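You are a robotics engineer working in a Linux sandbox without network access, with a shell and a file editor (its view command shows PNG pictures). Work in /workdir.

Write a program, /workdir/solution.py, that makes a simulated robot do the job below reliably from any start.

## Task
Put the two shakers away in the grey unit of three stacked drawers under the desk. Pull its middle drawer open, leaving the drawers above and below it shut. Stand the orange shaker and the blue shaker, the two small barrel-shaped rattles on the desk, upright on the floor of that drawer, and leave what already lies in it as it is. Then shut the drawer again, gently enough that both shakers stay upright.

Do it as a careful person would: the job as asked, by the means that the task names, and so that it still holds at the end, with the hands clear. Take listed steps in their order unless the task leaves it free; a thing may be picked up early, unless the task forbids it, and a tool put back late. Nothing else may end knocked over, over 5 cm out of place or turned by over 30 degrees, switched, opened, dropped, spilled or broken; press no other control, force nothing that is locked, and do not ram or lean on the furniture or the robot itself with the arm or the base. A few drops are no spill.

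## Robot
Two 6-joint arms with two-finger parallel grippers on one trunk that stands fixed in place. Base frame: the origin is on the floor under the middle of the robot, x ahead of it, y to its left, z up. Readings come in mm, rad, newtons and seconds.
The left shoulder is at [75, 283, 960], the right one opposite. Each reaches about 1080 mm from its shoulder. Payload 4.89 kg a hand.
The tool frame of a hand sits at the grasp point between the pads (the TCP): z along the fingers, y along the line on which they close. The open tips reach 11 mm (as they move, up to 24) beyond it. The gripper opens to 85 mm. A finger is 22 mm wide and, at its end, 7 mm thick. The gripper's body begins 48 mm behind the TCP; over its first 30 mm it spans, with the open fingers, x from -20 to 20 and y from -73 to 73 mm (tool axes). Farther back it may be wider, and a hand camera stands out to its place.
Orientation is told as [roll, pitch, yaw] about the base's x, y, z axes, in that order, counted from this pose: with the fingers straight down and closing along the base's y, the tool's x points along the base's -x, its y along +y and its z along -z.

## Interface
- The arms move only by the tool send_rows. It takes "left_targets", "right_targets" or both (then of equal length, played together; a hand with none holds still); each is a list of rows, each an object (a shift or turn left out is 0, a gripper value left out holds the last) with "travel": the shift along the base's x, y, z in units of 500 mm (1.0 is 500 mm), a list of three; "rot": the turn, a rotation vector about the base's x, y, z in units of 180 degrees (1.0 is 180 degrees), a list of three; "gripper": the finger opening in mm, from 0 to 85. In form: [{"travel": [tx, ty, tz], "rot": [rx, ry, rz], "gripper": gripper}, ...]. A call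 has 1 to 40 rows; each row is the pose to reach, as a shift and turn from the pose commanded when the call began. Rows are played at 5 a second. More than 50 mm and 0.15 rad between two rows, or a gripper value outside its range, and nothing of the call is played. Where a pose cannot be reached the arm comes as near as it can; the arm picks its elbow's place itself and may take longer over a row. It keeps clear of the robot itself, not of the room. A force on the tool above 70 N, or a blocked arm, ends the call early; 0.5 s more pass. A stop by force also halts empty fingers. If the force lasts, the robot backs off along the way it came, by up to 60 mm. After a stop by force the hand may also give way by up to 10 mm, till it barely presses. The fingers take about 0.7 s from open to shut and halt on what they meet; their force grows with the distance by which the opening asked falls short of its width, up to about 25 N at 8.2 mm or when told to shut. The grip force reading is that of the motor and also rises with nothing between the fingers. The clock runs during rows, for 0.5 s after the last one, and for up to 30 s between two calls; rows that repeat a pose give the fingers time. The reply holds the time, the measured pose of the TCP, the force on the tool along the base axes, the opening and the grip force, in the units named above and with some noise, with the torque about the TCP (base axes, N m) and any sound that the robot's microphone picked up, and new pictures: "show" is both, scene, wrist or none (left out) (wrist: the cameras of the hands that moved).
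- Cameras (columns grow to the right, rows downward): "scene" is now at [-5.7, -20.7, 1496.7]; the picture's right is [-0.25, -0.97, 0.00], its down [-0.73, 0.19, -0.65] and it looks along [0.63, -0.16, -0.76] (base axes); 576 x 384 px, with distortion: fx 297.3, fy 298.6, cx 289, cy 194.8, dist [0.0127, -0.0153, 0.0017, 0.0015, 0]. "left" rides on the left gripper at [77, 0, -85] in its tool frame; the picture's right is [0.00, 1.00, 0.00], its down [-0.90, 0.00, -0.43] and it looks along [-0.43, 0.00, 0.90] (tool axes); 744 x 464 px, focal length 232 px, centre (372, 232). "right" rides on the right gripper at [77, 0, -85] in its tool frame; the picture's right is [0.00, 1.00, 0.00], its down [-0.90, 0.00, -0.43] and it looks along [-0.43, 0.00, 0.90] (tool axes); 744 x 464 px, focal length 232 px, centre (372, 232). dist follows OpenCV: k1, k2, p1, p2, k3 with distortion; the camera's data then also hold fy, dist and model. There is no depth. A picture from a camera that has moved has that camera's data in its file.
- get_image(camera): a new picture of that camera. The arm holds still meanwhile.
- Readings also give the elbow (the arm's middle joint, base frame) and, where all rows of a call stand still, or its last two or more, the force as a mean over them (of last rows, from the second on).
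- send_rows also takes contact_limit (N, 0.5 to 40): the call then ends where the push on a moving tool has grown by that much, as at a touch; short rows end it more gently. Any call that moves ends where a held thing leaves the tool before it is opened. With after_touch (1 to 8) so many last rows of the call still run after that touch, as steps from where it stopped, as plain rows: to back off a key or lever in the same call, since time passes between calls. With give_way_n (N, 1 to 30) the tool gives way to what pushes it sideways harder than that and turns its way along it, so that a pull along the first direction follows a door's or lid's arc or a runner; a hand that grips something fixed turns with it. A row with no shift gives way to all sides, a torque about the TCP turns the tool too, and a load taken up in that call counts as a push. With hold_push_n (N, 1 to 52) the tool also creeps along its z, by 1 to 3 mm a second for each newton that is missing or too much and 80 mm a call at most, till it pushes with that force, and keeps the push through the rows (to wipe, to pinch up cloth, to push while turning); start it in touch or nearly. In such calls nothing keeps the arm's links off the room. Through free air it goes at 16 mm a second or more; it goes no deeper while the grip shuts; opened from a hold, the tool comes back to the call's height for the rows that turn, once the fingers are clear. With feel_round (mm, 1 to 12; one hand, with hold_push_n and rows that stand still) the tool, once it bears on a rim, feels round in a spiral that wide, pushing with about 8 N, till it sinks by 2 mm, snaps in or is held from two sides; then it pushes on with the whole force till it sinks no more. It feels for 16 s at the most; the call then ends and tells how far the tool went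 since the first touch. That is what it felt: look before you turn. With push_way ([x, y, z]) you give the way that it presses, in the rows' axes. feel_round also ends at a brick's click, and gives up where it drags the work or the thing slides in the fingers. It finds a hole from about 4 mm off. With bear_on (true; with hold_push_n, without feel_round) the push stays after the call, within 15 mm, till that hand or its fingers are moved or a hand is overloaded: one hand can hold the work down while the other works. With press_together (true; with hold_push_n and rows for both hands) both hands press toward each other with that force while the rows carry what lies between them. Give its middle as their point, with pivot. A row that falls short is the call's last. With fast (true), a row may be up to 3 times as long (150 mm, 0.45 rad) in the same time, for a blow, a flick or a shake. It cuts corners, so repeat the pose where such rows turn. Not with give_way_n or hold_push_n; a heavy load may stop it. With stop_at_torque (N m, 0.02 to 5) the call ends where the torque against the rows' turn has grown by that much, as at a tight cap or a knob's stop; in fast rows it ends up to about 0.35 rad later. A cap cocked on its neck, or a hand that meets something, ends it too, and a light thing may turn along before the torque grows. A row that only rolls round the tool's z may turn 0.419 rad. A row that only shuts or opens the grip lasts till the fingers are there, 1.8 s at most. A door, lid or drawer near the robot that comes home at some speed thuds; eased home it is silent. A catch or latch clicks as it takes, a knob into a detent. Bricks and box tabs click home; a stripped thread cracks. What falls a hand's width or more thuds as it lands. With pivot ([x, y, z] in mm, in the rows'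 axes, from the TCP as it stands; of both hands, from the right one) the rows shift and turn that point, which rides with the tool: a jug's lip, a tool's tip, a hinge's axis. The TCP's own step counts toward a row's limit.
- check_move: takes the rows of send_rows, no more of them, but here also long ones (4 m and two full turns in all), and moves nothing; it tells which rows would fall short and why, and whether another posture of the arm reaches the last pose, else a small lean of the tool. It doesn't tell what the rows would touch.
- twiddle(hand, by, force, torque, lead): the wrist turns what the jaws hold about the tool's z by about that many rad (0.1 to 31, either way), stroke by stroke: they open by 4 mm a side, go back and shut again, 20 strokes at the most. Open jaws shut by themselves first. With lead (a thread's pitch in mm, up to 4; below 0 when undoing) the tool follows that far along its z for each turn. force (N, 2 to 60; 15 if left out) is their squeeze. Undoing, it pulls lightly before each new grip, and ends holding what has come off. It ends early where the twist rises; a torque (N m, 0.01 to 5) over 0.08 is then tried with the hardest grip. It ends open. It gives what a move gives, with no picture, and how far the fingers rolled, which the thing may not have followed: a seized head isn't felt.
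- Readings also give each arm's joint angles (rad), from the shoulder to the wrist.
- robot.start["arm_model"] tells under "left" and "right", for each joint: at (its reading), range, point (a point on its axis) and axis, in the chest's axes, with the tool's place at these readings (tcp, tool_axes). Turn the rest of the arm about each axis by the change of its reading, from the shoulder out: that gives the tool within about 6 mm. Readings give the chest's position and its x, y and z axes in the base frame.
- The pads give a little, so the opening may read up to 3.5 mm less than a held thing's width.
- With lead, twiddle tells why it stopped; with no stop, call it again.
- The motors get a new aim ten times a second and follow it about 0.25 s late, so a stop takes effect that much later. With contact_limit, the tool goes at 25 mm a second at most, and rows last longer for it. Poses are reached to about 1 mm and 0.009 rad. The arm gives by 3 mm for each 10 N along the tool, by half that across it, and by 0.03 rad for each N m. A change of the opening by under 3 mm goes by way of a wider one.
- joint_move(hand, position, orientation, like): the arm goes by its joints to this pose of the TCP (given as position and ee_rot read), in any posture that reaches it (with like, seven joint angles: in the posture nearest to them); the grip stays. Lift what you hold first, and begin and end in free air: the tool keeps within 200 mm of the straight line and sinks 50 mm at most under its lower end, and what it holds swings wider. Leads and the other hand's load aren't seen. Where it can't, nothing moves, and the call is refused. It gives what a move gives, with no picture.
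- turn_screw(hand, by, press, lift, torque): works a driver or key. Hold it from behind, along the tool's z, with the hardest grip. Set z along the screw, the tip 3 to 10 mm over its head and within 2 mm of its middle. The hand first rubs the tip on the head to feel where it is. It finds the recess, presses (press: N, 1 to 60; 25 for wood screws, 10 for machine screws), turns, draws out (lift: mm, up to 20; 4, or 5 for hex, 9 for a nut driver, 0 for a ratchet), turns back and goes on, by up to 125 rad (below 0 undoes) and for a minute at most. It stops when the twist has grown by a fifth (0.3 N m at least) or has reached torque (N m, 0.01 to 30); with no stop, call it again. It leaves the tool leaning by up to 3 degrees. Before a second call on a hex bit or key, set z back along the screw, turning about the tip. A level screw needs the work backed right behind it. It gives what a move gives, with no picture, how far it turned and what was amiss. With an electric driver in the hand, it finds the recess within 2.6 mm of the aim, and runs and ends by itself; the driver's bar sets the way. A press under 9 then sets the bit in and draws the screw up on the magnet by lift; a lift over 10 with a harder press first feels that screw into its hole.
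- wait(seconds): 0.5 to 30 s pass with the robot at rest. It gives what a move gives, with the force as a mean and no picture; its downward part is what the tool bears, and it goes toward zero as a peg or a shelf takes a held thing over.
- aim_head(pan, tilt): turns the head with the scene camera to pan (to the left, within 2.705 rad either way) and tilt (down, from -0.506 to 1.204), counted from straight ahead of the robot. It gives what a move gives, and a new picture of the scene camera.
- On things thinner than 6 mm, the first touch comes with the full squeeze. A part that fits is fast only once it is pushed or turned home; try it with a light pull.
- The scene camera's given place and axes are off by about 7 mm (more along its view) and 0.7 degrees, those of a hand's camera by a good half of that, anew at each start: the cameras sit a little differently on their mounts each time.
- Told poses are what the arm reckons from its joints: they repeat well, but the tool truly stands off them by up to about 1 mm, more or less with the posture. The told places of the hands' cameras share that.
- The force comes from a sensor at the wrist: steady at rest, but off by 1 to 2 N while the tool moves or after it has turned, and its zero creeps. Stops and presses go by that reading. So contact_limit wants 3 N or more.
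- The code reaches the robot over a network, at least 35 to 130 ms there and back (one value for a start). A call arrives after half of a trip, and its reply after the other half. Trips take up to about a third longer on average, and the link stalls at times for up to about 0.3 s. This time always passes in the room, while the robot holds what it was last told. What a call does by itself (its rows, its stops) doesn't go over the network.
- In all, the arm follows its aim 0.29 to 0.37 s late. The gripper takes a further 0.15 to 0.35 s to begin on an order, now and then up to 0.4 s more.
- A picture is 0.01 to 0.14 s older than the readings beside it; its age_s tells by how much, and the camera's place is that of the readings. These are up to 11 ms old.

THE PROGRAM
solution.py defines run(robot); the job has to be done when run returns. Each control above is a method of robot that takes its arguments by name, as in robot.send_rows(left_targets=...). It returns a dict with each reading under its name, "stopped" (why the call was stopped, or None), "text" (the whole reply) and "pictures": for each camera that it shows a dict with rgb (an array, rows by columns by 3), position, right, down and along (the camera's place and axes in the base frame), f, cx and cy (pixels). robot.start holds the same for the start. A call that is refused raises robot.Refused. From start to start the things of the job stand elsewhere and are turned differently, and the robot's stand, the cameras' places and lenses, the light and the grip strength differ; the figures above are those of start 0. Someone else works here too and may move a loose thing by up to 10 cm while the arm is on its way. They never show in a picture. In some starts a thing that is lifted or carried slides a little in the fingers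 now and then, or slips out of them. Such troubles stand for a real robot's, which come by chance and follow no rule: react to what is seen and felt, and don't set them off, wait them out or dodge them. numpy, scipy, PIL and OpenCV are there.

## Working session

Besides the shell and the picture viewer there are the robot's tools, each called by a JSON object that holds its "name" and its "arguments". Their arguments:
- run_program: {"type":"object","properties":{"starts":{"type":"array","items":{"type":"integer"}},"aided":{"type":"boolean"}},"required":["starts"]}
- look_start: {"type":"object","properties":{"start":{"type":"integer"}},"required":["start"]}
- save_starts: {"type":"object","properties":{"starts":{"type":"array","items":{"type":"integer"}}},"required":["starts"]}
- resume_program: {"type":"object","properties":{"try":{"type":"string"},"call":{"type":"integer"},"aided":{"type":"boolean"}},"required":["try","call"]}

Start 0 reads:
t: 0.0
left_position: [718.2, 356.6, 1014.0]
left_ee_rot: [0.0, -0.003, -0.002]
left_contact_force: [0.0, 0.0, 0.0]
left_torque: [0.0, 0.0, 0.0]
left_width: 85.3
left_grasp_force: 0.2
left_joint angles: [-0.108, 0.403, 0.0, 1.414, 1.819, 1.571, -0.11]
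left_elbow: [226.1, 430.9, 1350.9]
right_position: [573.3, -281.2, 1034.1]
right_ee_rot: [0.0, 0.0, 0.0]
right_contact_force: [0.0, 0.0, 0.0]
right_torque: [0.0, 0.0, 0.0]
right_width: 85.3
right_grasp_force: 0.0
right_joint angles: [0.009, 0.089, 0.0, 1.759, 1.848, 1.571, 0.009]
right_elbow: [97.1, -413.1, 1382.9]
chest position: [-0.2, -0.1, 960.0]
chest axes: [[1.0, 0.0, 0.0], [0.0, 1.0, 0.0], [0.0, 0.0, 1.0]]
head pan, tilt: [-0.251, 0.862]
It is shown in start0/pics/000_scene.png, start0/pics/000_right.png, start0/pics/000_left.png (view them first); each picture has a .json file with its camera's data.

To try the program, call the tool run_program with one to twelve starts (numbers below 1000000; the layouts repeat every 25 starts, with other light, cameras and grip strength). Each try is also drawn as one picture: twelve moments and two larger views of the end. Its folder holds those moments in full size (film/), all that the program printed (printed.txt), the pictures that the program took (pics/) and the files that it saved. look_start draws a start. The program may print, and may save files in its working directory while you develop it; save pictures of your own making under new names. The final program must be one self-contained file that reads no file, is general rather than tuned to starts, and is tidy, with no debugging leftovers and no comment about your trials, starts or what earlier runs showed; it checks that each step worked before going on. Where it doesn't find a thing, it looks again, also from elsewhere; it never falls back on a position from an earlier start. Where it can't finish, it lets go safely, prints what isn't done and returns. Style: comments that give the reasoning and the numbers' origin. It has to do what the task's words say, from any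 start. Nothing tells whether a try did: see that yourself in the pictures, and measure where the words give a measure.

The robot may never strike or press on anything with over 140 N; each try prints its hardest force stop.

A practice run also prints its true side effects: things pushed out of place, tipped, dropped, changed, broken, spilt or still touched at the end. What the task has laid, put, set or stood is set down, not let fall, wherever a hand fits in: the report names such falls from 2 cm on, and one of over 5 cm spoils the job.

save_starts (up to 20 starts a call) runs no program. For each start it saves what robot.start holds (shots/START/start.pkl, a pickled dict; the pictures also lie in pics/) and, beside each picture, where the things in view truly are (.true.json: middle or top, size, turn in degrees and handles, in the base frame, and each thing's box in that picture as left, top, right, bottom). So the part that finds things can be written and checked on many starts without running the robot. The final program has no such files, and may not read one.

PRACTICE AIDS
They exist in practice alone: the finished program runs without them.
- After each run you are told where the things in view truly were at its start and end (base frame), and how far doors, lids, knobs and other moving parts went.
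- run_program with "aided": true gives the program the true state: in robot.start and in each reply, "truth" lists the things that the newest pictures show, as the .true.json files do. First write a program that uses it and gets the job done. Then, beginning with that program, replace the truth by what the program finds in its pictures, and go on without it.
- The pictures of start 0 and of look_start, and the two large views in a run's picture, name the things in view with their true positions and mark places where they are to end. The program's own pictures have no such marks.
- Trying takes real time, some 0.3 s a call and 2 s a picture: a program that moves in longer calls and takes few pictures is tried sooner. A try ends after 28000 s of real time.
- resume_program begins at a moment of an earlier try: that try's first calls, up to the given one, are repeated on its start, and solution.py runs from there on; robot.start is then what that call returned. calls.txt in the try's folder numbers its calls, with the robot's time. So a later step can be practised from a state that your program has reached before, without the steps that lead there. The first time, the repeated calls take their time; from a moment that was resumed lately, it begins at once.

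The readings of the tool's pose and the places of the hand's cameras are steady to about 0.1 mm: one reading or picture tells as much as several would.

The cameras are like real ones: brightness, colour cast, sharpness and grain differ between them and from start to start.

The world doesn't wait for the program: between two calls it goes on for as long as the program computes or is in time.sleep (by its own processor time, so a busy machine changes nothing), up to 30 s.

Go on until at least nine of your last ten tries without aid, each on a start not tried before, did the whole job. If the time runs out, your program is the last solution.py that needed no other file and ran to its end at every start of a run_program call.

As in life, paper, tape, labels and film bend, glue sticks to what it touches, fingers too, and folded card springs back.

```bash
cd /workdir; ls -laR . | head -50; cat start0/pics/*.json; nproc; free -g; python3 -c "import sys,numpy,scipy,cv2,PIL; print(sys.version,numpy.__version__,scipy.__version__,cv2.__version__,PIL.__version__)"; pip list 2>/dev/null
```

```text
.:
total 16
drwxr-xr-x  4 agent agent 4096 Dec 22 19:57 .
drwxr-xr-x 22 root  root  4096 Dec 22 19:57 ..
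drwxr-xr-x  2 agent agent 4096 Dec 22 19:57 pics
drwxr-xr-x  3 agent agent 4096 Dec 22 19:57 start0

./pics:
total 8
drwxr-xr-x 2 agent agent 4096 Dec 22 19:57 .
drwxr-xr-x 4 agent agent 4096 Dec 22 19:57 ..

./start0:
total 12
drwxr-xr-x 3 agent agent 4096 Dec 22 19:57 .
drwxr-xr-x 4 agent agent 4096 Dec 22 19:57 ..
drwxr-xr-x 2 agent agent 4096 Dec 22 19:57 pics

./start0/pics:
total 1348
drwxr-xr-x 2 agent agent   4096 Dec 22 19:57 .
drwxr-xr-x 3 agent agent   4096 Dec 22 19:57 ..
-rw-r--r-- 1 agent agent    195 Jan  1  1970 000_left.json
-rw-r--r-- 1 agent agent 530565 Jan  1  1970 000_left.png
-rw-r--r-- 1 agent agent    195 Jan  1  1970 000_right.json
-rw-r--r-- 1 agent agent 481838 Jan  1  1970 000_right.png
-rw-r--r-- 1 agent agent    274 Jan  1  1970 000_scene.json
-rw-r--r-- 1 agent agent 340374 Jan  1  1970 000_scene.png
{"position": [640.6, 357.2, 1099.1], "right": [0.0018, 1.0, -0.0021], "down": [0.9012, -0.0008, 0.4333], "along": [0.4333, -0.0027, -0.9012], "f": 231.6, "cx": 372.0, "cy": 232.0, "age_s": 0.033}{"position": [496.7, -281.1, 1119.6], "right": [0.0006, 1.0, -0.0017], "down": [0.9024, 0.0002, 0.4308], "along": [0.4308, -0.0018, -0.9024], "f": 231.6, "cx": 372.0, "cy": 232.0, "age_s": 0.049}{"position": [-5.7, -20.7, 1496.7], "right": [-0.2495, -0.9684, 0.0], "down": [-0.7349, 0.1894, -0.6512], "along": [0.6306, -0.1625, -0.7589], "f": 297.3, "cx": 289.0, "cy": 194.8, "fy": 298.6, "dist": [0.0127, -0.0153, 0.0017, 0.0015, 0], "model": "radial", "age_s": 0.035}2
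               total        used        free      shared  buff/cache   available
Mem:               3           0           3           0           0           3
Swap:              0           0           0
3.13.15 (main, Aug  5 2026, 12:25:43) [GCC 15.3.0] 2.3.5 1.16.1 4.12.0 12.3.0
```

View /workdir/start0/pics/000_scene.png

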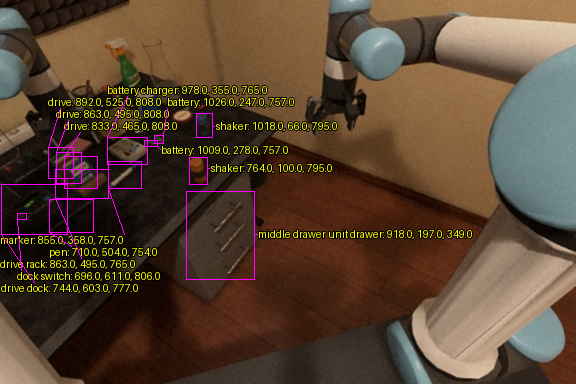

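View /workdir/start0/pics/000_right.png

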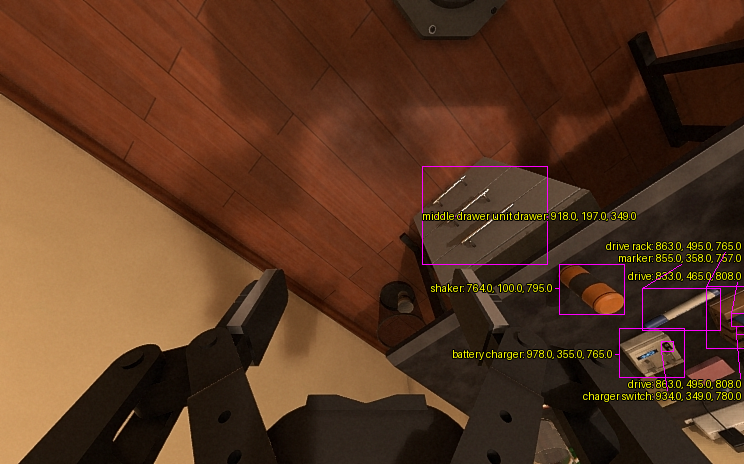

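View /workdir/start0/pics/000_left.png

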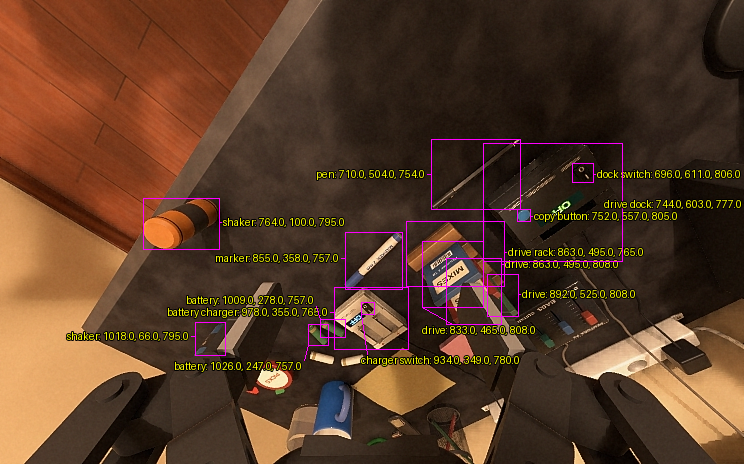

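{"name": "save_starts", "arguments": {"starts": [0,1,2,3,4,5,6,7,8,9,10,11,12,13,14,15,16,17,18,19]}}

```text
shots/0: start.pkl, pics/000_scene.true.json, pics/000_right.true.json, pics/000_left.true.json
shots/1: start.pkl, pics/000_scene.true.json, pics/000_right.true.json, pics/000_left.true.json
shots/2: start.pkl, pics/000_scene.true.json, pics/000_right.true.json, pics/000_left.true.json
shots/3: start.pkl, pics/000_scene.true.json, pics/000_right.true.json, pics/000_left.true.json
shots/4: start.pkl, pics/000_scene.true.json, pics/000_right.true.json, pics/000_left.true.json
shots/5: start.pkl, pics/000_scene.true.json, pics/000_right.true.json, pics/000_left.true.json
shots/6: start.pkl, pics/000_scene.true.json, pics/000_right.true.json, pics/000_left.true.json
shots/7: start.pkl, pics/000_scene.true.json, pics/000_right.true.json, pics/000_left.true.json
shots/8: start.pkl, pics/000_scene.true.json, pics/000_right.true.json, pics/000_left.true.json
shots/9: start.pkl, pics/000_scene.true.json, pics/000_right.true.json, pics/000_left.true.json
shots/10: start.pkl, pics/000_scene.true.json, pics/000_right.true.json, pics/000_left.true.json
shots/11: start.pkl, pics/000_scene.true.json, pics/000_right.true.json, pics/000_left.true.json
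shots/12: start.pkl, pics/000_scene.true.json, pics/000_right.true.json, pics/000_left.true.json
shots/13: start.pkl, pics/000_scene.true.json, pics/000_right.true.json, pics/000_left.true.json
shots/14: start.pkl, pics/000_scene.true.json, pics/000_right.true.json, pics/000_left.true.json
shots/15: start.pkl, pics/000_scene.true.json, pics/000_right.true.json, pics/000_left.true.json
shots/16: start.pkl, pics/000_scene.true.json, pics/000_right.true.json, pics/000_left.true.json
shots/17: start.pkl, pics/000_scene.true.json, pics/000_right.true.json, pics/000_left.true.json
shots/18: start.pkl, pics/000_scene.true.json, pics/000_right.true.json, pics/000_left.true.json
shots/19: start.pkl, pics/000_scene.true.json, pics/000_right.true.json, pics/000_left.true.json
```

```bash
cd /workdir; ls -R shots | head -30; ls pics | head; cat shots/0/*/*scene*.true.json 2>/dev/null | head -100
```

```text
shots:
0
1
10
11
12
13
14
15
16
17
18
19
2
3
4
5
6
7
8
9

shots/0:
pics
start.pkl

shots/0/pics:
000_left.json
000_left.png
000_left.true.json
{"time_s": 0.0, "things": [{"name": "middle drawer unit drawer", "centre": [918.0, 197.0, 349.0], "handles": [[767.0, 45.0, 368.0]], "moves": "slides", "axis": [-0.71, -0.71, 0.0], "now": 0.0, "shut_open": [0.0, 405.0], "box": [186, 191, 254, 279]}, {"name": "shaker", "centre": [764.0, 100.0, 795.0], "size": [42.0, 42.0, 90.0], "yaw": 78.0, "tilt": 0, "foot_top_z": [750.0, 840.0], "box": [189, 157, 207, 184]}, {"name": "shaker", "centre": [1018.0, 66.0, 795.0], "size": [42.0, 42.0, 90.0], "yaw": -26.0, "tilt": 0, "foot_top_z": [750.0, 840.0], "box": [196, 113, 212, 137]}, {"name": "drive", "centre": [833.0, 465.0, 808.0], "size": [70.0, 10.0, 100.0], "yaw": -45.0, "tilt": 0, "foot_top_z": [758.0, 858.0], "box": [64, 156, 97, 188]}, {"name":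 "drive", "centre": [863.0, 495.0, 808.0], "size": [70.0, 10.0, 100.0], "yaw": -45.0, "tilt": 0, "foot_top_z": [758.0, 858.0], "box": [56, 152, 81, 183]}, {"name": "copy button", "centre": [752.0, 557.0, 805.0], "handles": [[752.0, 557.0, 807.0]], "moves": "slides", "axis": [0.0, 0.0, -1.0], "now": -0.0, "shut_open": [0.0, 2.0]}, {"name": "marker", "centre": [855.0, 358.0, 757.0], "size": [133.0, 17.0, 15.0], "yaw": -41.0, "tilt": 11, "foot_top_z": [748.0, 766.0], "box": [108, 161, 141, 188]}, {"name": "pen", "centre": [710.0, 504.0, 754.0], "size": [144.0, 12.0, 10.0], "yaw": -48.0, "tilt": 27, "foot_top_z": [746.0, 761.0], "box": [49, 199, 93, 232]}, {"name": "drive", "centre": [892.0, 525.0, 808.0], "size": [70.0, 10.0, 100.0], "yaw": -45.0, "tilt": 0, "foot_top_z": [758.0, 858.0], "box": [48, 147, 73, 178]}, {"name": "charger switch", "centre": [934.0, 349.0, 780.0], "handles": [[938.0, 353.0, 785.0]], "moves": "turns", "axis": [-0.71, 0.71, 0.0], "pivot": [935.0, 349.0, 777.0], "now": -12.0, "shut_open": [-12.0, 12.0]}, {"name": "drive rack", "centre": [863.0, 495.0, 765.0], "size": [90.0, 140.0, 30.0], "yaw": -45.0, "tilt": 0, "foot_top_z": [750.0, 780.0], "box": [55, 169, 108, 198]}, {"name": "dock switch", "centre": [696.0, 611.0, 806.0], "handles": [[700.0, 615.0, 811.0]], "moves": "turns", "axis": [-0.71, 0.71, 0.0], "pivot": [697.0, 612.0, 803.0], "now": -12.0, "shut_open": [-12.0, 12.0], "box": [17, 213, 26, 219]}, {"name": "drive dock", "centre": [744.0, 603.0, 777.0], "size": [120.0, 105.0, 54.0], "yaw": -45.0, "tilt": 0, "foot_top_z": [750.0, 803.0], "box": [1, 184, 67, 234]}, {"name": "battery charger", "centre": [978.0, 355.0, 765.0], "size": [80.0, 115.0, 30.0], "yaw": -45.0, "tilt": 0, "foot_top_z": [750.0, 780.0], "box": [107, 137, 147, 164]}, {"name":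 "battery", "centre": [1009.0, 278.0, 757.0], "size": [14.0, 14.0, 50.0], "yaw": -37.0, "tilt": 90, "foot_top_z": [749.0, 765.0], "box": [144, 140, 157, 146]}, {"name": "battery", "centre": [1026.0, 247.0, 757.0], "size": [14.0, 14.0, 50.0], "yaw": -59.0, "tilt": 90, "foot_top_z": [749.0, 765.0], "box": [154, 135, 163, 143]}]}
```

{"name": "save_starts", "arguments": {"starts": [20,21,22,23,24,25,26,27,28,29,30,31]}}

```text
shots/20: start.pkl, pics/000_scene.true.json, pics/000_right.true.json, pics/000_left.true.json
shots/21: start.pkl, pics/000_scene.true.json, pics/000_right.true.json, pics/000_left.true.json
shots/22: start.pkl, pics/000_scene.true.json, pics/000_right.true.json, pics/000_left.true.json
shots/23: start.pkl, pics/000_scene.true.json, pics/000_right.true.json, pics/000_left.true.json
shots/24: start.pkl, pics/000_scene.true.json, pics/000_right.true.json, pics/000_left.true.json
shots/25: start.pkl, pics/000_scene.true.json, pics/000_right.true.json, pics/000_left.true.json
shots/26: start.pkl, pics/000_scene.true.json, pics/000_right.true.json, pics/000_left.true.json
shots/27: start.pkl, pics/000_scene.true.json, pics/000_right.true.json, pics/000_left.true.json
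shots/28: start.pkl, pics/000_scene.true.json, pics/000_right.true.json, pics/000_left.true.json
shots/29: start.pkl, pics/000_scene.true.json, pics/000_right.true.json, pics/000_left.true.json
shots/30: start.pkl, pics/000_scene.true.json, pics/000_right.true.json, pics/000_left.true.json
shots/31: start.pkl, pics/000_scene.true.json, pics/000_right.true.json, pics/000_left.true.json
```

```bash
cd /workdir; python3 - <<'E'
import pickle,json,glob,numpy as np
s=pickle.load(open('shots/0/start.pkl','rb'))
for k,v in s.items():
    if k=='pictures':
        for c,p in v.items(): print(c,{a:(b if a!='rgb' else b.shape) for a,b in p.items()})
    else: print(k,repr(v))
for i in range(32):
    try: s=pickle.load(open(f'shots/{i}/start.pkl','rb'))
    except: continue
    th={}
    for f in glob.glob(f'shots/{i}/pics/*.true.json'):
        for t in json.load(open(f))['things']:
            if 'shaker' in t['name'] or 'drawer' in t['name']: th[(t['name'],tuple(t['centre']))]=t
    print(i,s['left_position'],s['right_position'],s.get('head pan, tilt'),s['chest position'])
    for t in th.values(): print('    ',{k:v for k,v in t.items() if k not in('box','moves','tilt')})
E
```

```text
stopped None
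text 't: 0.0\nleft_position: [718.2, 356.6, 1014.0]\nleft_ee_rot: [0.0, -0.003, -0.002]\nleft_contact_force: [0.0, 0.0, 0.0]\nleft_torque: [0.0, 0.0, 0.0]\nleft_width: 85.3\nleft_grasp_force: 0.2\nleft_joint angles: [-0.108, 0.403, 0.0, 1.414, 1.819, 1.571, -0.11]\nleft_elbow: [226.1, 430.9, 1350.9]\nright_position: [573.3, -281.2, 1034.1]\nright_ee_rot: [0.0, 0.0, 0.0]\nright_contact_force: [0.0, 0.0, 0.0]\nright_torque: [0.0, 0.0, 0.0]\nright_width: 85.3\nright_grasp_force: 0.0\nright_joint angles: [0.009, 0.089, 0.0, 1.759, 1.848, 1.571, 0.009]\nright_elbow: [97.1, -413.1, 1382.9]\nchest position: [-0.2, -0.1, 960.0]\nchest axes: [[1.0, 0.0, 0.0], [0.0, 1.0, 0.0], [0.0, 0.0, 1.0]]\nhead pan, tilt: [-0.251, 0.862]'
t 0.0
left_position [718.2, 356.6, 1014.0]
left_ee_rot [0.0, -0.003, -0.002]
left_contact_force [0.0, 0.0, 0.0]
left_torque [0.0, 0.0, 0.0]
left_width 85.3
left_grasp_force 0.2
left_joint angles [-0.108, 0.403, 0.0, 1.414, 1.819, 1.571, -0.11]
left_elbow [226.1, 430.9, 1350.9]
right_position [573.3, -281.2, 1034.1]
right_ee_rot [0.0, 0.0, 0.0]
right_contact_force [0.0, 0.0, 0.0]
right_torque [0.0, 0.0, 0.0]
right_width 85.3
right_grasp_force 0.0
right_joint angles [0.009, 0.089, 0.0, 1.759, 1.848, 1.571, 0.009]
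right_elbow [97.1, -413.1, 1382.9]
chest position [-0.2, -0.1, 960.0]
chest axes [[1.0, 0.0, 0.0], [0.0, 1.0, 0.0], [0.0, 0.0, 1.0]]
head pan, tilt [-0.251, 0.862]
scene {'position': array([  -5.7,  -20.7, 1496.7]), 'right': array([-0.2495, -0.9684,  0.    ]), 'down': array([-0.7349,  0.1894, -0.6512]), 'along': array([ 0.6306, -0.1625, -0.7589]), 'f': 297.3, 'cx': 289.0, 'cy': 194.8, 'fy': 298.6, 'dist': array([ 0.0127, -0.0153,  0.0017,  0.0015,  0.    ]), 'model': 'radial', 'age_s': 0.035, 'rgb': (384, 576, 3)}
right {'position': array([ 496.7, -281.1, 1119.6]), 'right': array([ 6.0e-04,  1.0e+00, -1.7e-03]), 'down': array([9.024e-01, 2.000e-04, 4.308e-01]), 'along': array([ 0.4308, -0.0018, -0.9024]), 'f': 231.6, 'cx': 372.0, 'cy': 232.0, 'age_s': 0.049, 'rgb': (464, 744, 3)}
left {'position': array([ 640.6,  357.2, 1099.1]), 'right': array([ 0.0018,  1.    , -0.0021]), 'down': array([ 9.012e-01, -8.000e-04,  4.333e-01]), 'along': array([ 0.4333, -0.0027, -0.9012]), 'f': 231.6, 'cx': 372.0, 'cy': 232.0, 'age_s': 0.033, 'rgb': (464, 744, 3)}
arm_model {'left': {'at': [-0.10821, 0.40247, 0.0, 1.41337, 1.81863, 1.5701, -0.10926], 'range': [[-2.96706, 2.96706], [-1.65806, 1.95477], [0.0, 0.0], [0.03491, 2.86234], [-1.15192, 4.76475], [-2.96706, 2.96706], [-3.05433, 3.05433]], 'point': [[60.0, 420.0, 0.0], [74.9, 282.8, 0.0], [74.9, 282.8, 0.0], [226.3, 431.0, 391.0], [604.3, 472.1, 295.9], [618.0, 345.8, 295.9], [717.7, 356.6, 196.2]], 'axis': [[0.0, 0.0, -1.0], [-0.108, 0.9941, 0.0], [0.0, 0.0, 0.0], [-0.108, 0.9941, 0.0], [0.108, -0.9941, 0.0], [0.9941, 0.108, 0.0027], [-0.0027, 0.0004, 1.0]], 'slides': [False, False, False, False, False, False, False], 'tcp': [718.1, 356.5, 54.1], 'tool_axes': [[-1.0, 0.001, -0.0027], [0.001, 1.0, -0.0004], [0.0027, -0.0004, -1.0]]},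 'right': {'at': [0.0089, 0.08849, 0.0, 1.75964, 1.84795, 1.57045, 0.0089], 'range': [[-2.96706, 2.96706], [-1.65806, 1.95477], [0.0, 0.0], [0.03491, 2.86234], [-1.15192, 4.76475], [-2.96706, 2.96706], [-3.05433, 3.05433]], 'point': [[60.0, -420.0, 0.0], [58.8, -282.0, 0.0], [58.8, -282.0, 0.0], [97.5, -412.7, 423.3], [474.5, -409.3, 316.0], [473.4, -282.3, 316.0], [573.4, -281.4, 216.0]], 'axis': [[0.0, 0.0, 1.0], [-0.0089, 1.0, 0.0], [0.0, 0.0, 0.0], [-0.0089, 1.0, 0.0], [0.0089, -1.0, 0.0], [-1.0, -0.0089, 0.0], [-0.0001, 0.0003, -1.0]], 'slides': [False, False, False, False, False, False, False], 'tcp': [573.3, -281.4, 74.0], 'tool_axes': [[-1.0, 0.0001, 0.0001], [0.0001, 1.0, 0.0003], [-0.0001, 0.0003, -1.0]]}}
0 [718.2, 356.6, 1014.0] [573.3, -281.2, 1034.1] [-0.251, 0.862] [-0.2, -0.1, 960.0]
     {'name': 'middle drawer unit drawer', 'centre': [918.0, 197.0, 349.0], 'handles': [[767.0, 45.0, 368.0]], 'axis': [-0.71, -0.71, 0.0], 'now': 0.0, 'shut_open': [0.0, 405.0]}
     {'name': 'shaker', 'centre': [764.0, 100.0, 795.0], 'size': [42.0, 42.0, 90.0], 'yaw': 78.0, 'foot_top_z': [750.0, 840.0]}
     {'name': 'shaker', 'centre': [1018.0, 66.0, 795.0], 'size': [42.0, 42.0, 90.0], 'yaw': -26.0, 'foot_top_z': [750.0, 840.0]}
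1 [538.8, 274.4, 1028.6] [553.4, -90.8, 1027.5] [0.136, 0.984] [-0.0, -0.1, 959.9]
     {'name': 'middle drawer unit drawer', 'centre': [847.0, 268.0, 349.0], 'handles': [[696.0, 116.0, 368.0]], 'axis': [-0.71, -0.71, 0.0], 'now': 0.0, 'shut_open': [0.0, 405.0]}
     {'name': 'shaker', 'centre': [691.0, 350.0, 795.0], 'size': [42.0, 42.0, 90.0], 'yaw': -80.0, 'foot_top_z': [750.0, 840.0]}
     {'name': 'shaker', 'centre': [805.0, 177.0, 795.0], 'size': [42.0, 42.0, 90.0], 'yaw': 157.0, 'foot_top_z': [750.0, 840.0]}
2 [665.6, 297.7, 1020.2] [649.8, -273.2, 948.0] [0.07, 0.993] [-0.0, 0.2, 960.0]
     {'name': 'middle drawer unit drawer', 'centre': [918.0, 197.0, 349.0], 'handles': [[767.0, 45.0, 368.0]], 'axis': [-0.71, -0.71, 0.0], 'now': 0.0, 'shut_open': [0.0, 405.0]}
     {'name': 'shaker', 'centre': [841.0, -3.0, 795.0], 'size': [42.0, 42.0, 90.0], 'yaw': 1.0, 'foot_top_z': [750.0, 840.0]}
     {'name': 'shaker', 'centre': [876.0, 112.0, 795.0], 'size': [42.0, 42.0, 90.0], 'yaw': 15.0, 'foot_top_z': [750.0, 840.0]}
3 [574.1, 331.1, 973.3] [710.8, -236.9, 949.3] [-0.173, 1.002] [0.1, -0.2, 960.0]
     {'name': 'middle drawer unit drawer', 'centre': [847.0, 268.0, 349.0], 'handles': [[696.0, 116.0, 368.0]], 'axis': [-0.71, -0.71, 0.0], 'now': 0.0, 'shut_open': [0.0, 405.0]}
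     {'name': 'shaker', 'centre': [829.0, 112.0, 795.0], 'size': [42.0, 42.0, 90.0], 'yaw': -53.0, 'foot_top_z': [750.0, 840.0]}
     {'name': 'shaker', 'centre': [919.0, 255.0, 795.0], 'size': [42.0, 42.0, 90.0], 'yaw': -50.0, 'foot_top_z': [750.0, 840.0]}
4 [536.4, 288.3, 949.2] [595.9, -193.1, 961.4] [0.218, 0.981] [0.1, 0.1, 959.9]
     {'name': 'middle drawer unit drawer', 'centre': [888.0, 40.0, 349.0], 'handles': [[674.0, 40.0, 368.0]], 'axis': [-1.0, 0.0, 0.0], 'now': 0.0, 'shut_open': [0.0, 405.0]}
     {'name': 'shaker', 'centre': [800.0, 281.0, 795.0], 'size': [42.0, 42.0, 90.0], 'yaw': 25.0, 'foot_top_z': [750.0, 840.0]}
     {'name': 'shaker', 'centre': [870.0, -196.0, 795.0], 'size': [42.0, 42.0, 90.0], 'yaw': -12.0, 'foot_top_z': [750.0, 840.0]}
5 [681.2, 229.2, 1004.6] [648.7, -307.0, 1002.1] [-0.157, 0.963] [-0.1, -0.0, 960.0]
     {'name': 'middle drawer unit drawer', 'centre': [938.0, 90.0, 349.0], 'handles': [[724.0, 90.0, 368.0]], 'axis': [-1.0, 0.0, 0.0], 'now': 0.0, 'shut_open': [0.0, 405.0]}
     {'name': 'shaker', 'centre': [946.0, -28.0, 795.0], 'size': [42.0, 42.0, 90.0], 'yaw': 67.0, 'foot_top_z': [750.0, 840.0]}
     {'name': 'shaker', 'centre': [927.0, -181.0, 795.0], 'size': [42.0, 42.0, 90.0], 'yaw': 113.0, 'foot_top_z': [750.0, 840.0]}
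6 [517.8, 213.8, 1054.8] [639.4, -214.1, 1008.2] [0.201, 0.955] [0.1, -0.1, 960.1]
     {'name': 'middle drawer unit drawer', 'centre': [883.0, 232.0, 349.0], 'handles': [[731.0, 81.0, 368.0]], 'axis': [-0.71, -0.71, 0.0], 'now': 0.0, 'shut_open': [0.0, 405.0]}
     {'name': 'shaker', 'centre': [781.0, 265.0, 795.0], 'size': [42.0, 42.0, 90.0], 'yaw': -170.0, 'foot_top_z': [750.0, 840.0]}
     {'name': 'shaker', 'centre': [948.0, 94.0, 795.0], 'size': [42.0, 42.0, 90.0], 'yaw': 176.0, 'foot_top_z': [750.0, 840.0]}
7 [665.9, 300.9, 969.0] [676.5, -327.1, 1026.9] [0.133, 0.948] [0.1, -0.1, 960.0]
     {'name': 'middle drawer unit drawer', 'centre': [888.0, 40.0, 349.0], 'handles': [[674.0, 40.0, 368.0]], 'axis': [-1.0, 0.0, 0.0], 'now': 0.0, 'shut_open': [0.0, 405.0]}
     {'name': 'shaker', 'centre': [835.0, 279.0, 795.0], 'size': [42.0, 42.0, 90.0], 'yaw': -64.0, 'foot_top_z': [750.0, 840.0]}
     {'name': 'shaker', 'centre': [924.0, -237.0, 795.0], 'size': [42.0, 42.0, 90.0], 'yaw': -159.0, 'foot_top_z': [750.0, 840.0]}
8 [628.1, 193.4, 1016.0] [671.4, -284.4, 993.7] [-0.213, 0.972] [0.2, -0.0, 960.0]
     {'name': 'middle drawer unit drawer', 'centre': [918.0, 197.0, 349.0], 'handles': [[767.0, 45.0, 368.0]], 'axis': [-0.71, -0.71, 0.0], 'now': 0.0, 'shut_open': [0.0, 405.0]}
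     {'name': 'shaker', 'centre': [928.0, 96.0, 795.0], 'size': [42.0, 42.0, 90.0], 'yaw': -72.0, 'foot_top_z': [750.0, 840.0]}
     {'name': 'shaker', 'centre': [912.0, -61.0, 795.0], 'size': [42.0, 42.0, 90.0], 'yaw': -168.0, 'foot_top_z': [750.0, 840.0]}
9 [572.2, 423.5, 1018.1] [551.6, -101.5, 1044.7] [-0.002, 0.956] [0.0, -0.1, 960.1]
     {'name': 'middle drawer unit drawer', 'centre': [918.0, 268.0, 349.0], 'handles': [[766.0, 116.0, 368.0]], 'axis': [-0.71, -0.71, 0.0], 'now': 0.0, 'shut_open': [0.0, 405.0]}
     {'name': 'shaker', 'centre': [619.0, 405.0, 795.0], 'size': [42.0, 42.0, 90.0], 'yaw': -135.0, 'foot_top_z': [750.0, 840.0]}
     {'name': 'shaker', 'centre': [1021.0, 73.0, 795.0], 'size': [42.0, 42.0, 90.0], 'yaw': 83.0, 'foot_top_z': [750.0, 840.0]}
10 [572.7, 206.3, 980.9] [594.0, -252.5, 1021.7] [0.246, 0.915] [0.1, 0.1, 960.0]
     {'name': 'middle drawer unit drawer', 'centre': [918.0, 197.0, 349.0], 'handles': [[767.0, 45.0, 368.0]], 'axis': [-0.71, -0.71, 0.0], 'now': 0.0, 'shut_open': [0.0, 405.0]}
     {'name': 'shaker', 'centre': [885.0, 227.0, 795.0], 'size': [42.0, 42.0, 90.0], 'yaw': -76.0, 'foot_top_z': [750.0, 840.0]}
     {'name': 'shaker', 'centre': [946.0, -42.0, 795.0], 'size': [42.0, 42.0, 90.0], 'yaw': -149.0, 'foot_top_z': [750.0, 840.0]}
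11 [587.9, 381.7, 957.3] [540.2, -150.0, 1045.0] [-0.056, 1.035] [0.0, -0.0, 960.0]
     {'name': 'middle drawer unit drawer', 'centre': [953.0, 232.0, 349.0], 'handles': [[802.0, 81.0, 368.0]], 'axis': [-0.71, -0.71, 0.0], 'now': 0.0, 'shut_open': [0.0, 405.0]}
     {'name': 'shaker', 'centre': [804.0, 316.0, 795.0], 'size': [42.0, 42.0, 90.0], 'yaw': -107.0, 'foot_top_z': [750.0, 840.0]}
     {'name': 'shaker', 'centre': [828.0, 95.0, 795.0], 'size': [42.0, 42.0, 90.0], 'yaw': -144.0, 'foot_top_z': [750.0, 840.0]}
12 [589.0, 300.6, 965.0] [674.8, -230.6, 1048.0] [0.152, 0.899] [-0.1, 0.1, 959.9]
     {'name': 'middle drawer unit drawer', 'centre': [847.0, 268.0, 349.0], 'handles': [[696.0, 116.0, 368.0]], 'axis': [-0.71, -0.71, 0.0], 'now': 0.0, 'shut_open': [0.0, 405.0]}
     {'name': 'shaker', 'centre': [547.0, 307.0, 795.0], 'size': [42.0, 42.0, 90.0], 'yaw': 39.0, 'foot_top_z': [750.0, 840.0]}
     {'name': 'shaker', 'centre': [761.0, 158.0, 795.0], 'size': [42.0, 42.0, 90.0], 'yaw': 15.0, 'foot_top_z': [750.0, 840.0]}
13 [552.2, 279.4, 970.6] [684.3, -196.7, 1025.0] [0.201, 0.908] [-0.1, -0.1, 960.2]
     {'name': 'middle drawer unit drawer', 'centre': [883.0, 232.0, 349.0], 'handles': [[731.0, 81.0, 368.0]], 'axis': [-0.71, -0.71, 0.0], 'now': 0.0, 'shut_open': [0.0, 405.0]}
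     {'name': 'shaker', 'centre': [699.0, 330.0, 795.0], 'size': [42.0, 42.0, 90.0], 'yaw': -26.0, 'foot_top_z': [750.0, 840.0]}
     {'name': 'shaker', 'centre': [946.0, -124.0, 795.0], 'size': [42.0, 42.0, 90.0], 'yaw': 127.0, 'foot_top_z': [750.0, 840.0]}
14 [648.1, 275.4, 1018.8] [600.8, -263.6, 1009.3] [0.154, 0.899] [-0.2, -0.1, 959.9]
     {'name': 'middle drawer unit drawer', 'centre': [888.0, 40.0, 349.0], 'handles': [[674.0, 40.0, 368.0]], 'axis': [-1.0, 0.0, 0.0], 'now': 0.0, 'shut_open': [0.0, 405.0]}
     {'name': 'shaker', 'centre': [824.0, 206.0, 795.0], 'size': [42.0, 42.0, 90.0], 'yaw': 33.0, 'foot_top_z': [750.0, 840.0]}
     {'name': 'shaker', 'centre': [721.0, -249.0, 795.0], 'size': [42.0, 42.0, 90.0], 'yaw': 166.0, 'foot_top_z': [750.0, 840.0]}
15 [527.9, 186.9, 1024.5] [612.8, -252.0, 1045.3] [-0.202, 0.983] [0.2, 0.1, 960.0]
     {'name': 'middle drawer unit drawer', 'centre': [883.0, 232.0, 349.0], 'handles': [[731.0, 81.0, 368.0]], 'axis': [-0.71, -0.71, 0.0], 'now': 0.0, 'shut_open': [0.0, 405.0]}
     {'name': 'shaker', 'centre': [782.0, 48.0, 795.0], 'size': [42.0, 42.0, 90.0], 'yaw': -169.0, 'foot_top_z': [750.0, 840.0]}
     {'name': 'shaker', 'centre': [868.0, 130.0, 795.0], 'size': [42.0, 42.0, 90.0], 'yaw': 168.0, 'foot_top_z': [750.0, 840.0]}
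16 [624.1, 268.6, 983.8] [645.8, -375.9, 981.9] [-0.005, 0.808] [0.1, -0.0, 960.0]
     {'name': 'middle drawer unit drawer', 'centre': [918.0, 197.0, 349.0], 'handles': [[767.0, 45.0, 368.0]], 'axis': [-0.71, -0.71, 0.0], 'now': 0.0, 'shut_open': [0.0, 405.0]}
     {'name': 'shaker', 'centre': [858.0, -23.0, 795.0], 'size': [42.0, 42.0, 90.0], 'yaw': -125.0, 'foot_top_z': [750.0, 840.0]}
     {'name': 'shaker', 'centre': [981.0, -1.0, 795.0], 'size': [42.0, 42.0, 90.0], 'yaw': 101.0, 'foot_top_z': [750.0, 840.0]}
17 [563.2, 326.7, 982.8] [643.4, -170.4, 993.1] [-0.017, 0.833] [-0.0, -0.1, 960.0]
     {'name': 'middle drawer unit drawer', 'centre': [883.0, 232.0, 349.0], 'handles': [[731.0, 81.0, 368.0]], 'axis': [-0.71, -0.71, 0.0], 'now': 0.0, 'shut_open': [0.0, 405.0]}
     {'name': 'shaker', 'centre': [789.0, 281.0, 795.0], 'size': [42.0, 42.0, 90.0], 'yaw': 30.0, 'foot_top_z': [750.0, 840.0]}
     {'name': 'shaker', 'centre': [774.0, 59.0, 795.0], 'size': [42.0, 42.0, 90.0], 'yaw': -90.0, 'foot_top_z': [750.0, 840.0]}
18 [656.4, 401.7, 1015.9] [593.7, -156.6, 1016.4] [0.103, 0.909] [-0.1, 0.1, 960.0]
     {'name': 'middle drawer unit drawer', 'centre': [883.0, 303.0, 349.0], 'handles': [[731.0, 151.0, 368.0]], 'axis': [-0.71, -0.71, 0.0], 'now': 0.0, 'shut_open': [0.0, 405.0]}
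     {'name': 'shaker', 'centre': [904.0, 242.0, 795.0], 'size': [42.0, 42.0, 90.0], 'yaw': 86.0, 'foot_top_z': [750.0, 840.0]}
     {'name': 'shaker', 'centre': [915.0, 52.0, 795.0], 'size': [42.0, 42.0, 90.0], 'yaw': -139.0, 'foot_top_z': [750.0, 840.0]}
19 [565.9, 281.7, 975.9] [549.2, -111.9, 954.0] [-0.009, 0.948] [0.2, 0.1, 960.1]
     {'name': 'middle drawer unit drawer', 'centre': [918.0, 268.0, 349.0], 'handles': [[767.0, 116.0, 368.0]], 'axis': [-0.71, -0.71, 0.0], 'now': 0.0, 'shut_open': [0.0, 405.0]}
     {'name': 'shaker', 'centre': [612.0, 336.0, 795.0], 'size': [42.0, 42.0, 90.0], 'yaw': 7.0, 'foot_top_z': [750.0, 840.0]}
     {'name': 'shaker', 'centre': [1062.0, 93.0, 795.0], 'size': [42.0, 42.0, 90.0], 'yaw': 167.0, 'foot_top_z': [750.0, 840.0]}
20 [582.8, 547.1, 1031.6] [550.9, -103.2, 1010.0] [-0.021, 1.005] [-0.1, 0.1, 960.0]
     {'name': 'middle drawer unit drawer', 'centre': [883.0, 303.0, 349.0], 'handles': [[731.0, 152.0, 368.0]], 'axis': [-0.71, -0.71, 0.0], 'now': 0.0, 'shut_open': [0.0, 405.0]}
     {'name': 'shaker', 'centre': [769.0, 439.0, 795.0], 'size': [42.0, 42.0, 90.0], 'yaw': 45.0, 'foot_top_z': [750.0, 840.0]}
     {'name': 'shaker', 'centre': [827.0, 377.0, 795.0], 'size': [42.0, 42.0, 90.0], 'yaw': -92.0, 'foot_top_z': [750.0, 840.0]}
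21 [706.4, 384.1, 956.6] [654.5, -176.3, 1051.5] [0.225, 0.993] [-0.0, 0.2, 959.8]
     {'name': 'middle drawer unit drawer', 'centre': [883.0, 232.0, 349.0], 'handles': [[731.0, 81.0, 368.0]], 'axis': [-0.71, -0.71, 0.0], 'now': 0.0, 'shut_open': [0.0, 405.0]}
     {'name': 'shaker', 'centre': [817.0, 263.0, 795.0], 'size': [42.0, 42.0, 90.0], 'yaw': 113.0, 'foot_top_z': [750.0, 840.0]}
     {'name': 'shaker', 'centre': [962.0, 199.0, 795.0], 'size': [42.0, 42.0, 90.0], 'yaw': -84.0, 'foot_top_z': [750.0, 840.0]}
22 [694.8, 337.5, 981.8] [637.4, -287.1, 987.5] [0.405, 0.878] [0.1, 0.1, 960.1]
     {'name': 'middle drawer unit drawer', 'centre': [847.0, 268.0, 349.0], 'handles': [[696.0, 116.0, 368.0]], 'axis': [-0.71, -0.71, 0.0], 'now': 0.0, 'shut_open': [0.0, 405.0]}
     {'name': 'shaker', 'centre': [792.0, 229.0, 795.0], 'size': [42.0, 42.0, 90.0], 'yaw': -152.0, 'foot_top_z': [750.0, 840.0]}
     {'name': 'shaker', 'centre': [958.0, -40.0, 795.0], 'size': [42.0, 42.0, 90.0], 'yaw': -24.0, 'foot_top_z': [750.0, 840.0]}
23 [707.2, 355.9, 951.2] [657.7, -240.9, 978.7] [0.03, 0.768] [0.0, 0.0, 960.1]
     {'name': 'middle drawer unit drawer', 'centre': [847.0, 268.0, 349.0], 'handles': [[696.0, 116.0, 368.0]], 'axis': [-0.71, -0.71, 0.0], 'now': 0.0, 'shut_open': [0.0, 405.0]}
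     {'name': 'shaker', 'centre': [745.0, 338.0, 795.0], 'size': [42.0, 42.0, 90.0], 'yaw': -55.0, 'foot_top_z': [750.0, 840.0]}
     {'name': 'shaker', 'centre': [1006.0, -23.0, 795.0], 'size': [42.0, 42.0, 90.0], 'yaw': 83.0, 'foot_top_z': [750.0, 840.0]}
24 [655.6, 339.5, 953.8] [579.3, -206.2, 983.2] [0.408, 0.909] [0.0, 0.0, 960.1]
     {'name': 'middle drawer unit drawer', 'centre': [918.0, 268.0, 349.0], 'handles': [[767.0, 116.0, 368.0]], 'axis': [-0.71, -0.71, 0.0], 'now': 0.0, 'shut_open': [0.0, 405.0]}
     {'name': 'shaker', 'centre': [899.0, 156.0, 795.0], 'size': [42.0, 42.0, 90.0], 'yaw': 97.0, 'foot_top_z': [750.0, 840.0]}
     {'name': 'shaker', 'centre': [733.0, 168.0, 795.0], 'size': [42.0, 42.0, 90.0], 'yaw': 146.0, 'foot_top_z': [750.0, 840.0]}
25 [582.7, 275.4, 1048.0] [527.6, -189.4, 1036.2] [-0.024, 0.74] [0.1, -0.1, 960.0]
     {'name': 'middle drawer unit drawer', 'centre': [918.0, 197.0, 349.0], 'handles': [[767.0, 45.0, 368.0]], 'axis': [-0.71, -0.71, 0.0], 'now': 0.0, 'shut_open': [0.0, 405.0]}
     {'name': 'shaker', 'centre': [764.0, 100.0, 795.0], 'size': [42.0, 42.0, 90.0], 'yaw': 78.0, 'foot_top_z': [750.0, 840.0]}
     {'name': 'shaker', 'centre': [1018.0, 66.0, 795.0], 'size': [42.0, 42.0, 90.0], 'yaw': -26.0, 'foot_top_z': [750.0, 840.0]}
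26 [513.7, 325.2, 981.4] [646.3, -208.9, 996.6] [0.173, 0.965] [-0.0, -0.0, 959.9]
     {'name': 'middle drawer unit drawer', 'centre': [847.0, 268.0, 349.0], 'handles': [[696.0, 116.0, 368.0]], 'axis': [-0.71, -0.71, 0.0], 'now': 0.0, 'shut_open': [0.0, 405.0]}
     {'name': 'shaker', 'centre': [692.0, 349.0, 795.0], 'size': [42.0, 42.0, 90.0], 'yaw': -80.0, 'foot_top_z': [750.0, 840.0]}
     {'name': 'shaker', 'centre': [805.0, 177.0, 795.0], 'size': [42.0, 42.0, 90.0], 'yaw': 157.0, 'foot_top_z': [750.0, 840.0]}
27 [730.6, 264.6, 957.7] [739.8, -268.8, 951.3] [-0.183, 0.953] [-0.0, 0.1, 960.0]
     {'name': 'middle drawer unit drawer', 'centre': [918.0, 197.0, 349.0], 'handles': [[766.0, 46.0, 368.0]], 'axis': [-0.71, -0.71, 0.0], 'now': 0.0, 'shut_open': [0.0, 405.0]}
     {'name': 'shaker', 'centre': [841.0, -2.0, 795.0], 'size': [42.0, 42.0, 90.0], 'yaw': 1.0, 'foot_top_z': [750.0, 840.0]}
     {'name': 'shaker', 'centre': [876.0, 113.0, 795.0], 'size': [42.0, 42.0, 90.0], 'yaw': 15.0, 'foot_top_z': [750.0, 840.0]}
28 [554.1, 355.7, 1056.7] [526.9, -192.4, 1011.2] [0.23, 0.96] [-0.2, 0.1, 960.0]
     {'name': 'middle drawer unit drawer', 'centre': [847.0, 268.0, 349.0], 'handles': [[696.0, 116.0, 368.0]], 'axis': [-0.71, -0.71, 0.0], 'now': 0.0, 'shut_open': [0.0, 405.0]}
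     {'name': 'shaker', 'centre': [829.0, 112.0, 795.0], 'size': [42.0, 42.0, 90.0], 'yaw': -53.0, 'foot_top_z': [750.0, 840.0]}
     {'name': 'shaker', 'centre': [919.0, 255.0, 795.0], 'size': [42.0, 42.0, 90.0], 'yaw': -50.0, 'foot_top_z': [750.0, 840.0]}
29 [575.1, 278.2, 1051.0] [570.8, -232.8, 1000.0] [0.157, 1.065] [0.2, 0.0, 959.9]
     {'name': 'middle drawer unit drawer', 'centre': [888.0, 40.0, 349.0], 'handles': [[674.0, 40.0, 368.0]], 'axis': [-1.0, 0.0, 0.0], 'now': 0.0, 'shut_open': [0.0, 405.0]}
     {'name': 'shaker', 'centre': [800.0, 281.0, 795.0], 'size': [42.0, 42.0, 90.0], 'yaw': 25.0, 'foot_top_z': [750.0, 840.0]}
     {'name': 'shaker', 'centre': [870.0, -196.0, 795.0], 'size': [42.0, 42.0, 90.0], 'yaw': -12.0, 'foot_top_z': [750.0, 840.0]}
30 [666.1, 316.5, 997.3] [678.2, -353.7, 1005.9] [0.333, 0.929] [0.1, -0.2, 960.0]
     {'name': 'middle drawer unit drawer', 'centre': [938.0, 90.0, 349.0], 'handles': [[724.0, 90.0, 368.0]], 'axis': [-1.0, 0.0, 0.0], 'now': 0.0, 'shut_open': [0.0, 405.0]}
     {'name': 'shaker', 'centre': [946.0, -28.0, 795.0], 'size': [42.0, 42.0, 90.0], 'yaw': 67.0, 'foot_top_z': [750.0, 840.0]}
     {'name': 'shaker', 'centre': [927.0, -181.0, 795.0], 'size': [42.0, 42.0, 90.0], 'yaw': 113.0, 'foot_top_z': [750.0, 840.0]}
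31 [567.8, 286.0, 992.8] [610.8, -252.2, 1055.1] [0.257, 0.958] [-0.0, -0.0, 959.9]
     {'name': 'middle drawer unit drawer', 'centre': [883.0, 232.0, 349.0], 'handles': [[731.0, 81.0, 368.0]], 'axis': [-0.71, -0.71, 0.0], 'now': 0.0, 'shut_open': [0.0, 405.0]}
     {'name': 'shaker', 'centre': [781.0, 265.0, 795.0], 'size': [42.0, 42.0, 90.0], 'yaw': -170.0, 'foot_top_z': [750.0, 840.0]}
     {'name': 'shaker', 'centre': [948.0, 94.0, 795.0], 'size': [42.0, 42.0, 90.0], 'yaw': 176.0, 'foot_top_z': [750.0, 840.0]}
```

```bash
cd /workdir; mkdir -p dev view; python3 - <<'E'
import pickle,numpy as np,cv2
ims=[]
for i in range(32):
    s=pickle.load(open(f'shots/{i}/start.pkl','rb'))
    p=s['scene'] if 'scene' in s else s['pictures']['scene']
    im=cv2.cvtColor(p['rgb'],cv2.COLOR_RGB2BGR).copy()
    cv2.putText(im,str(i),(5,25),0,0.9,(0,255,0),2)
    ims.append(im)
print(list(s.keys()))
for k in range(3):
    g=ims[9*k:9*k+9]
    cv2.imwrite(f'view/sc{k}.png',np.vstack([np.hstack(g[3*r:3*r+3]) for r in range(3)]))
E
```

```text
['stopped', 'text', 't', 'left_position', 'left_ee_rot', 'left_contact_force', 'left_torque', 'left_width', 'left_grasp_force', 'left_joint angles', 'left_elbow', 'right_position', 'right_ee_rot', 'right_contact_force', 'right_torque', 'right_width', 'right_grasp_force', 'right_joint angles', 'right_elbow', 'chest position', 'chest axes', 'head pan, tilt', 'pictures', 'arm_model']
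```

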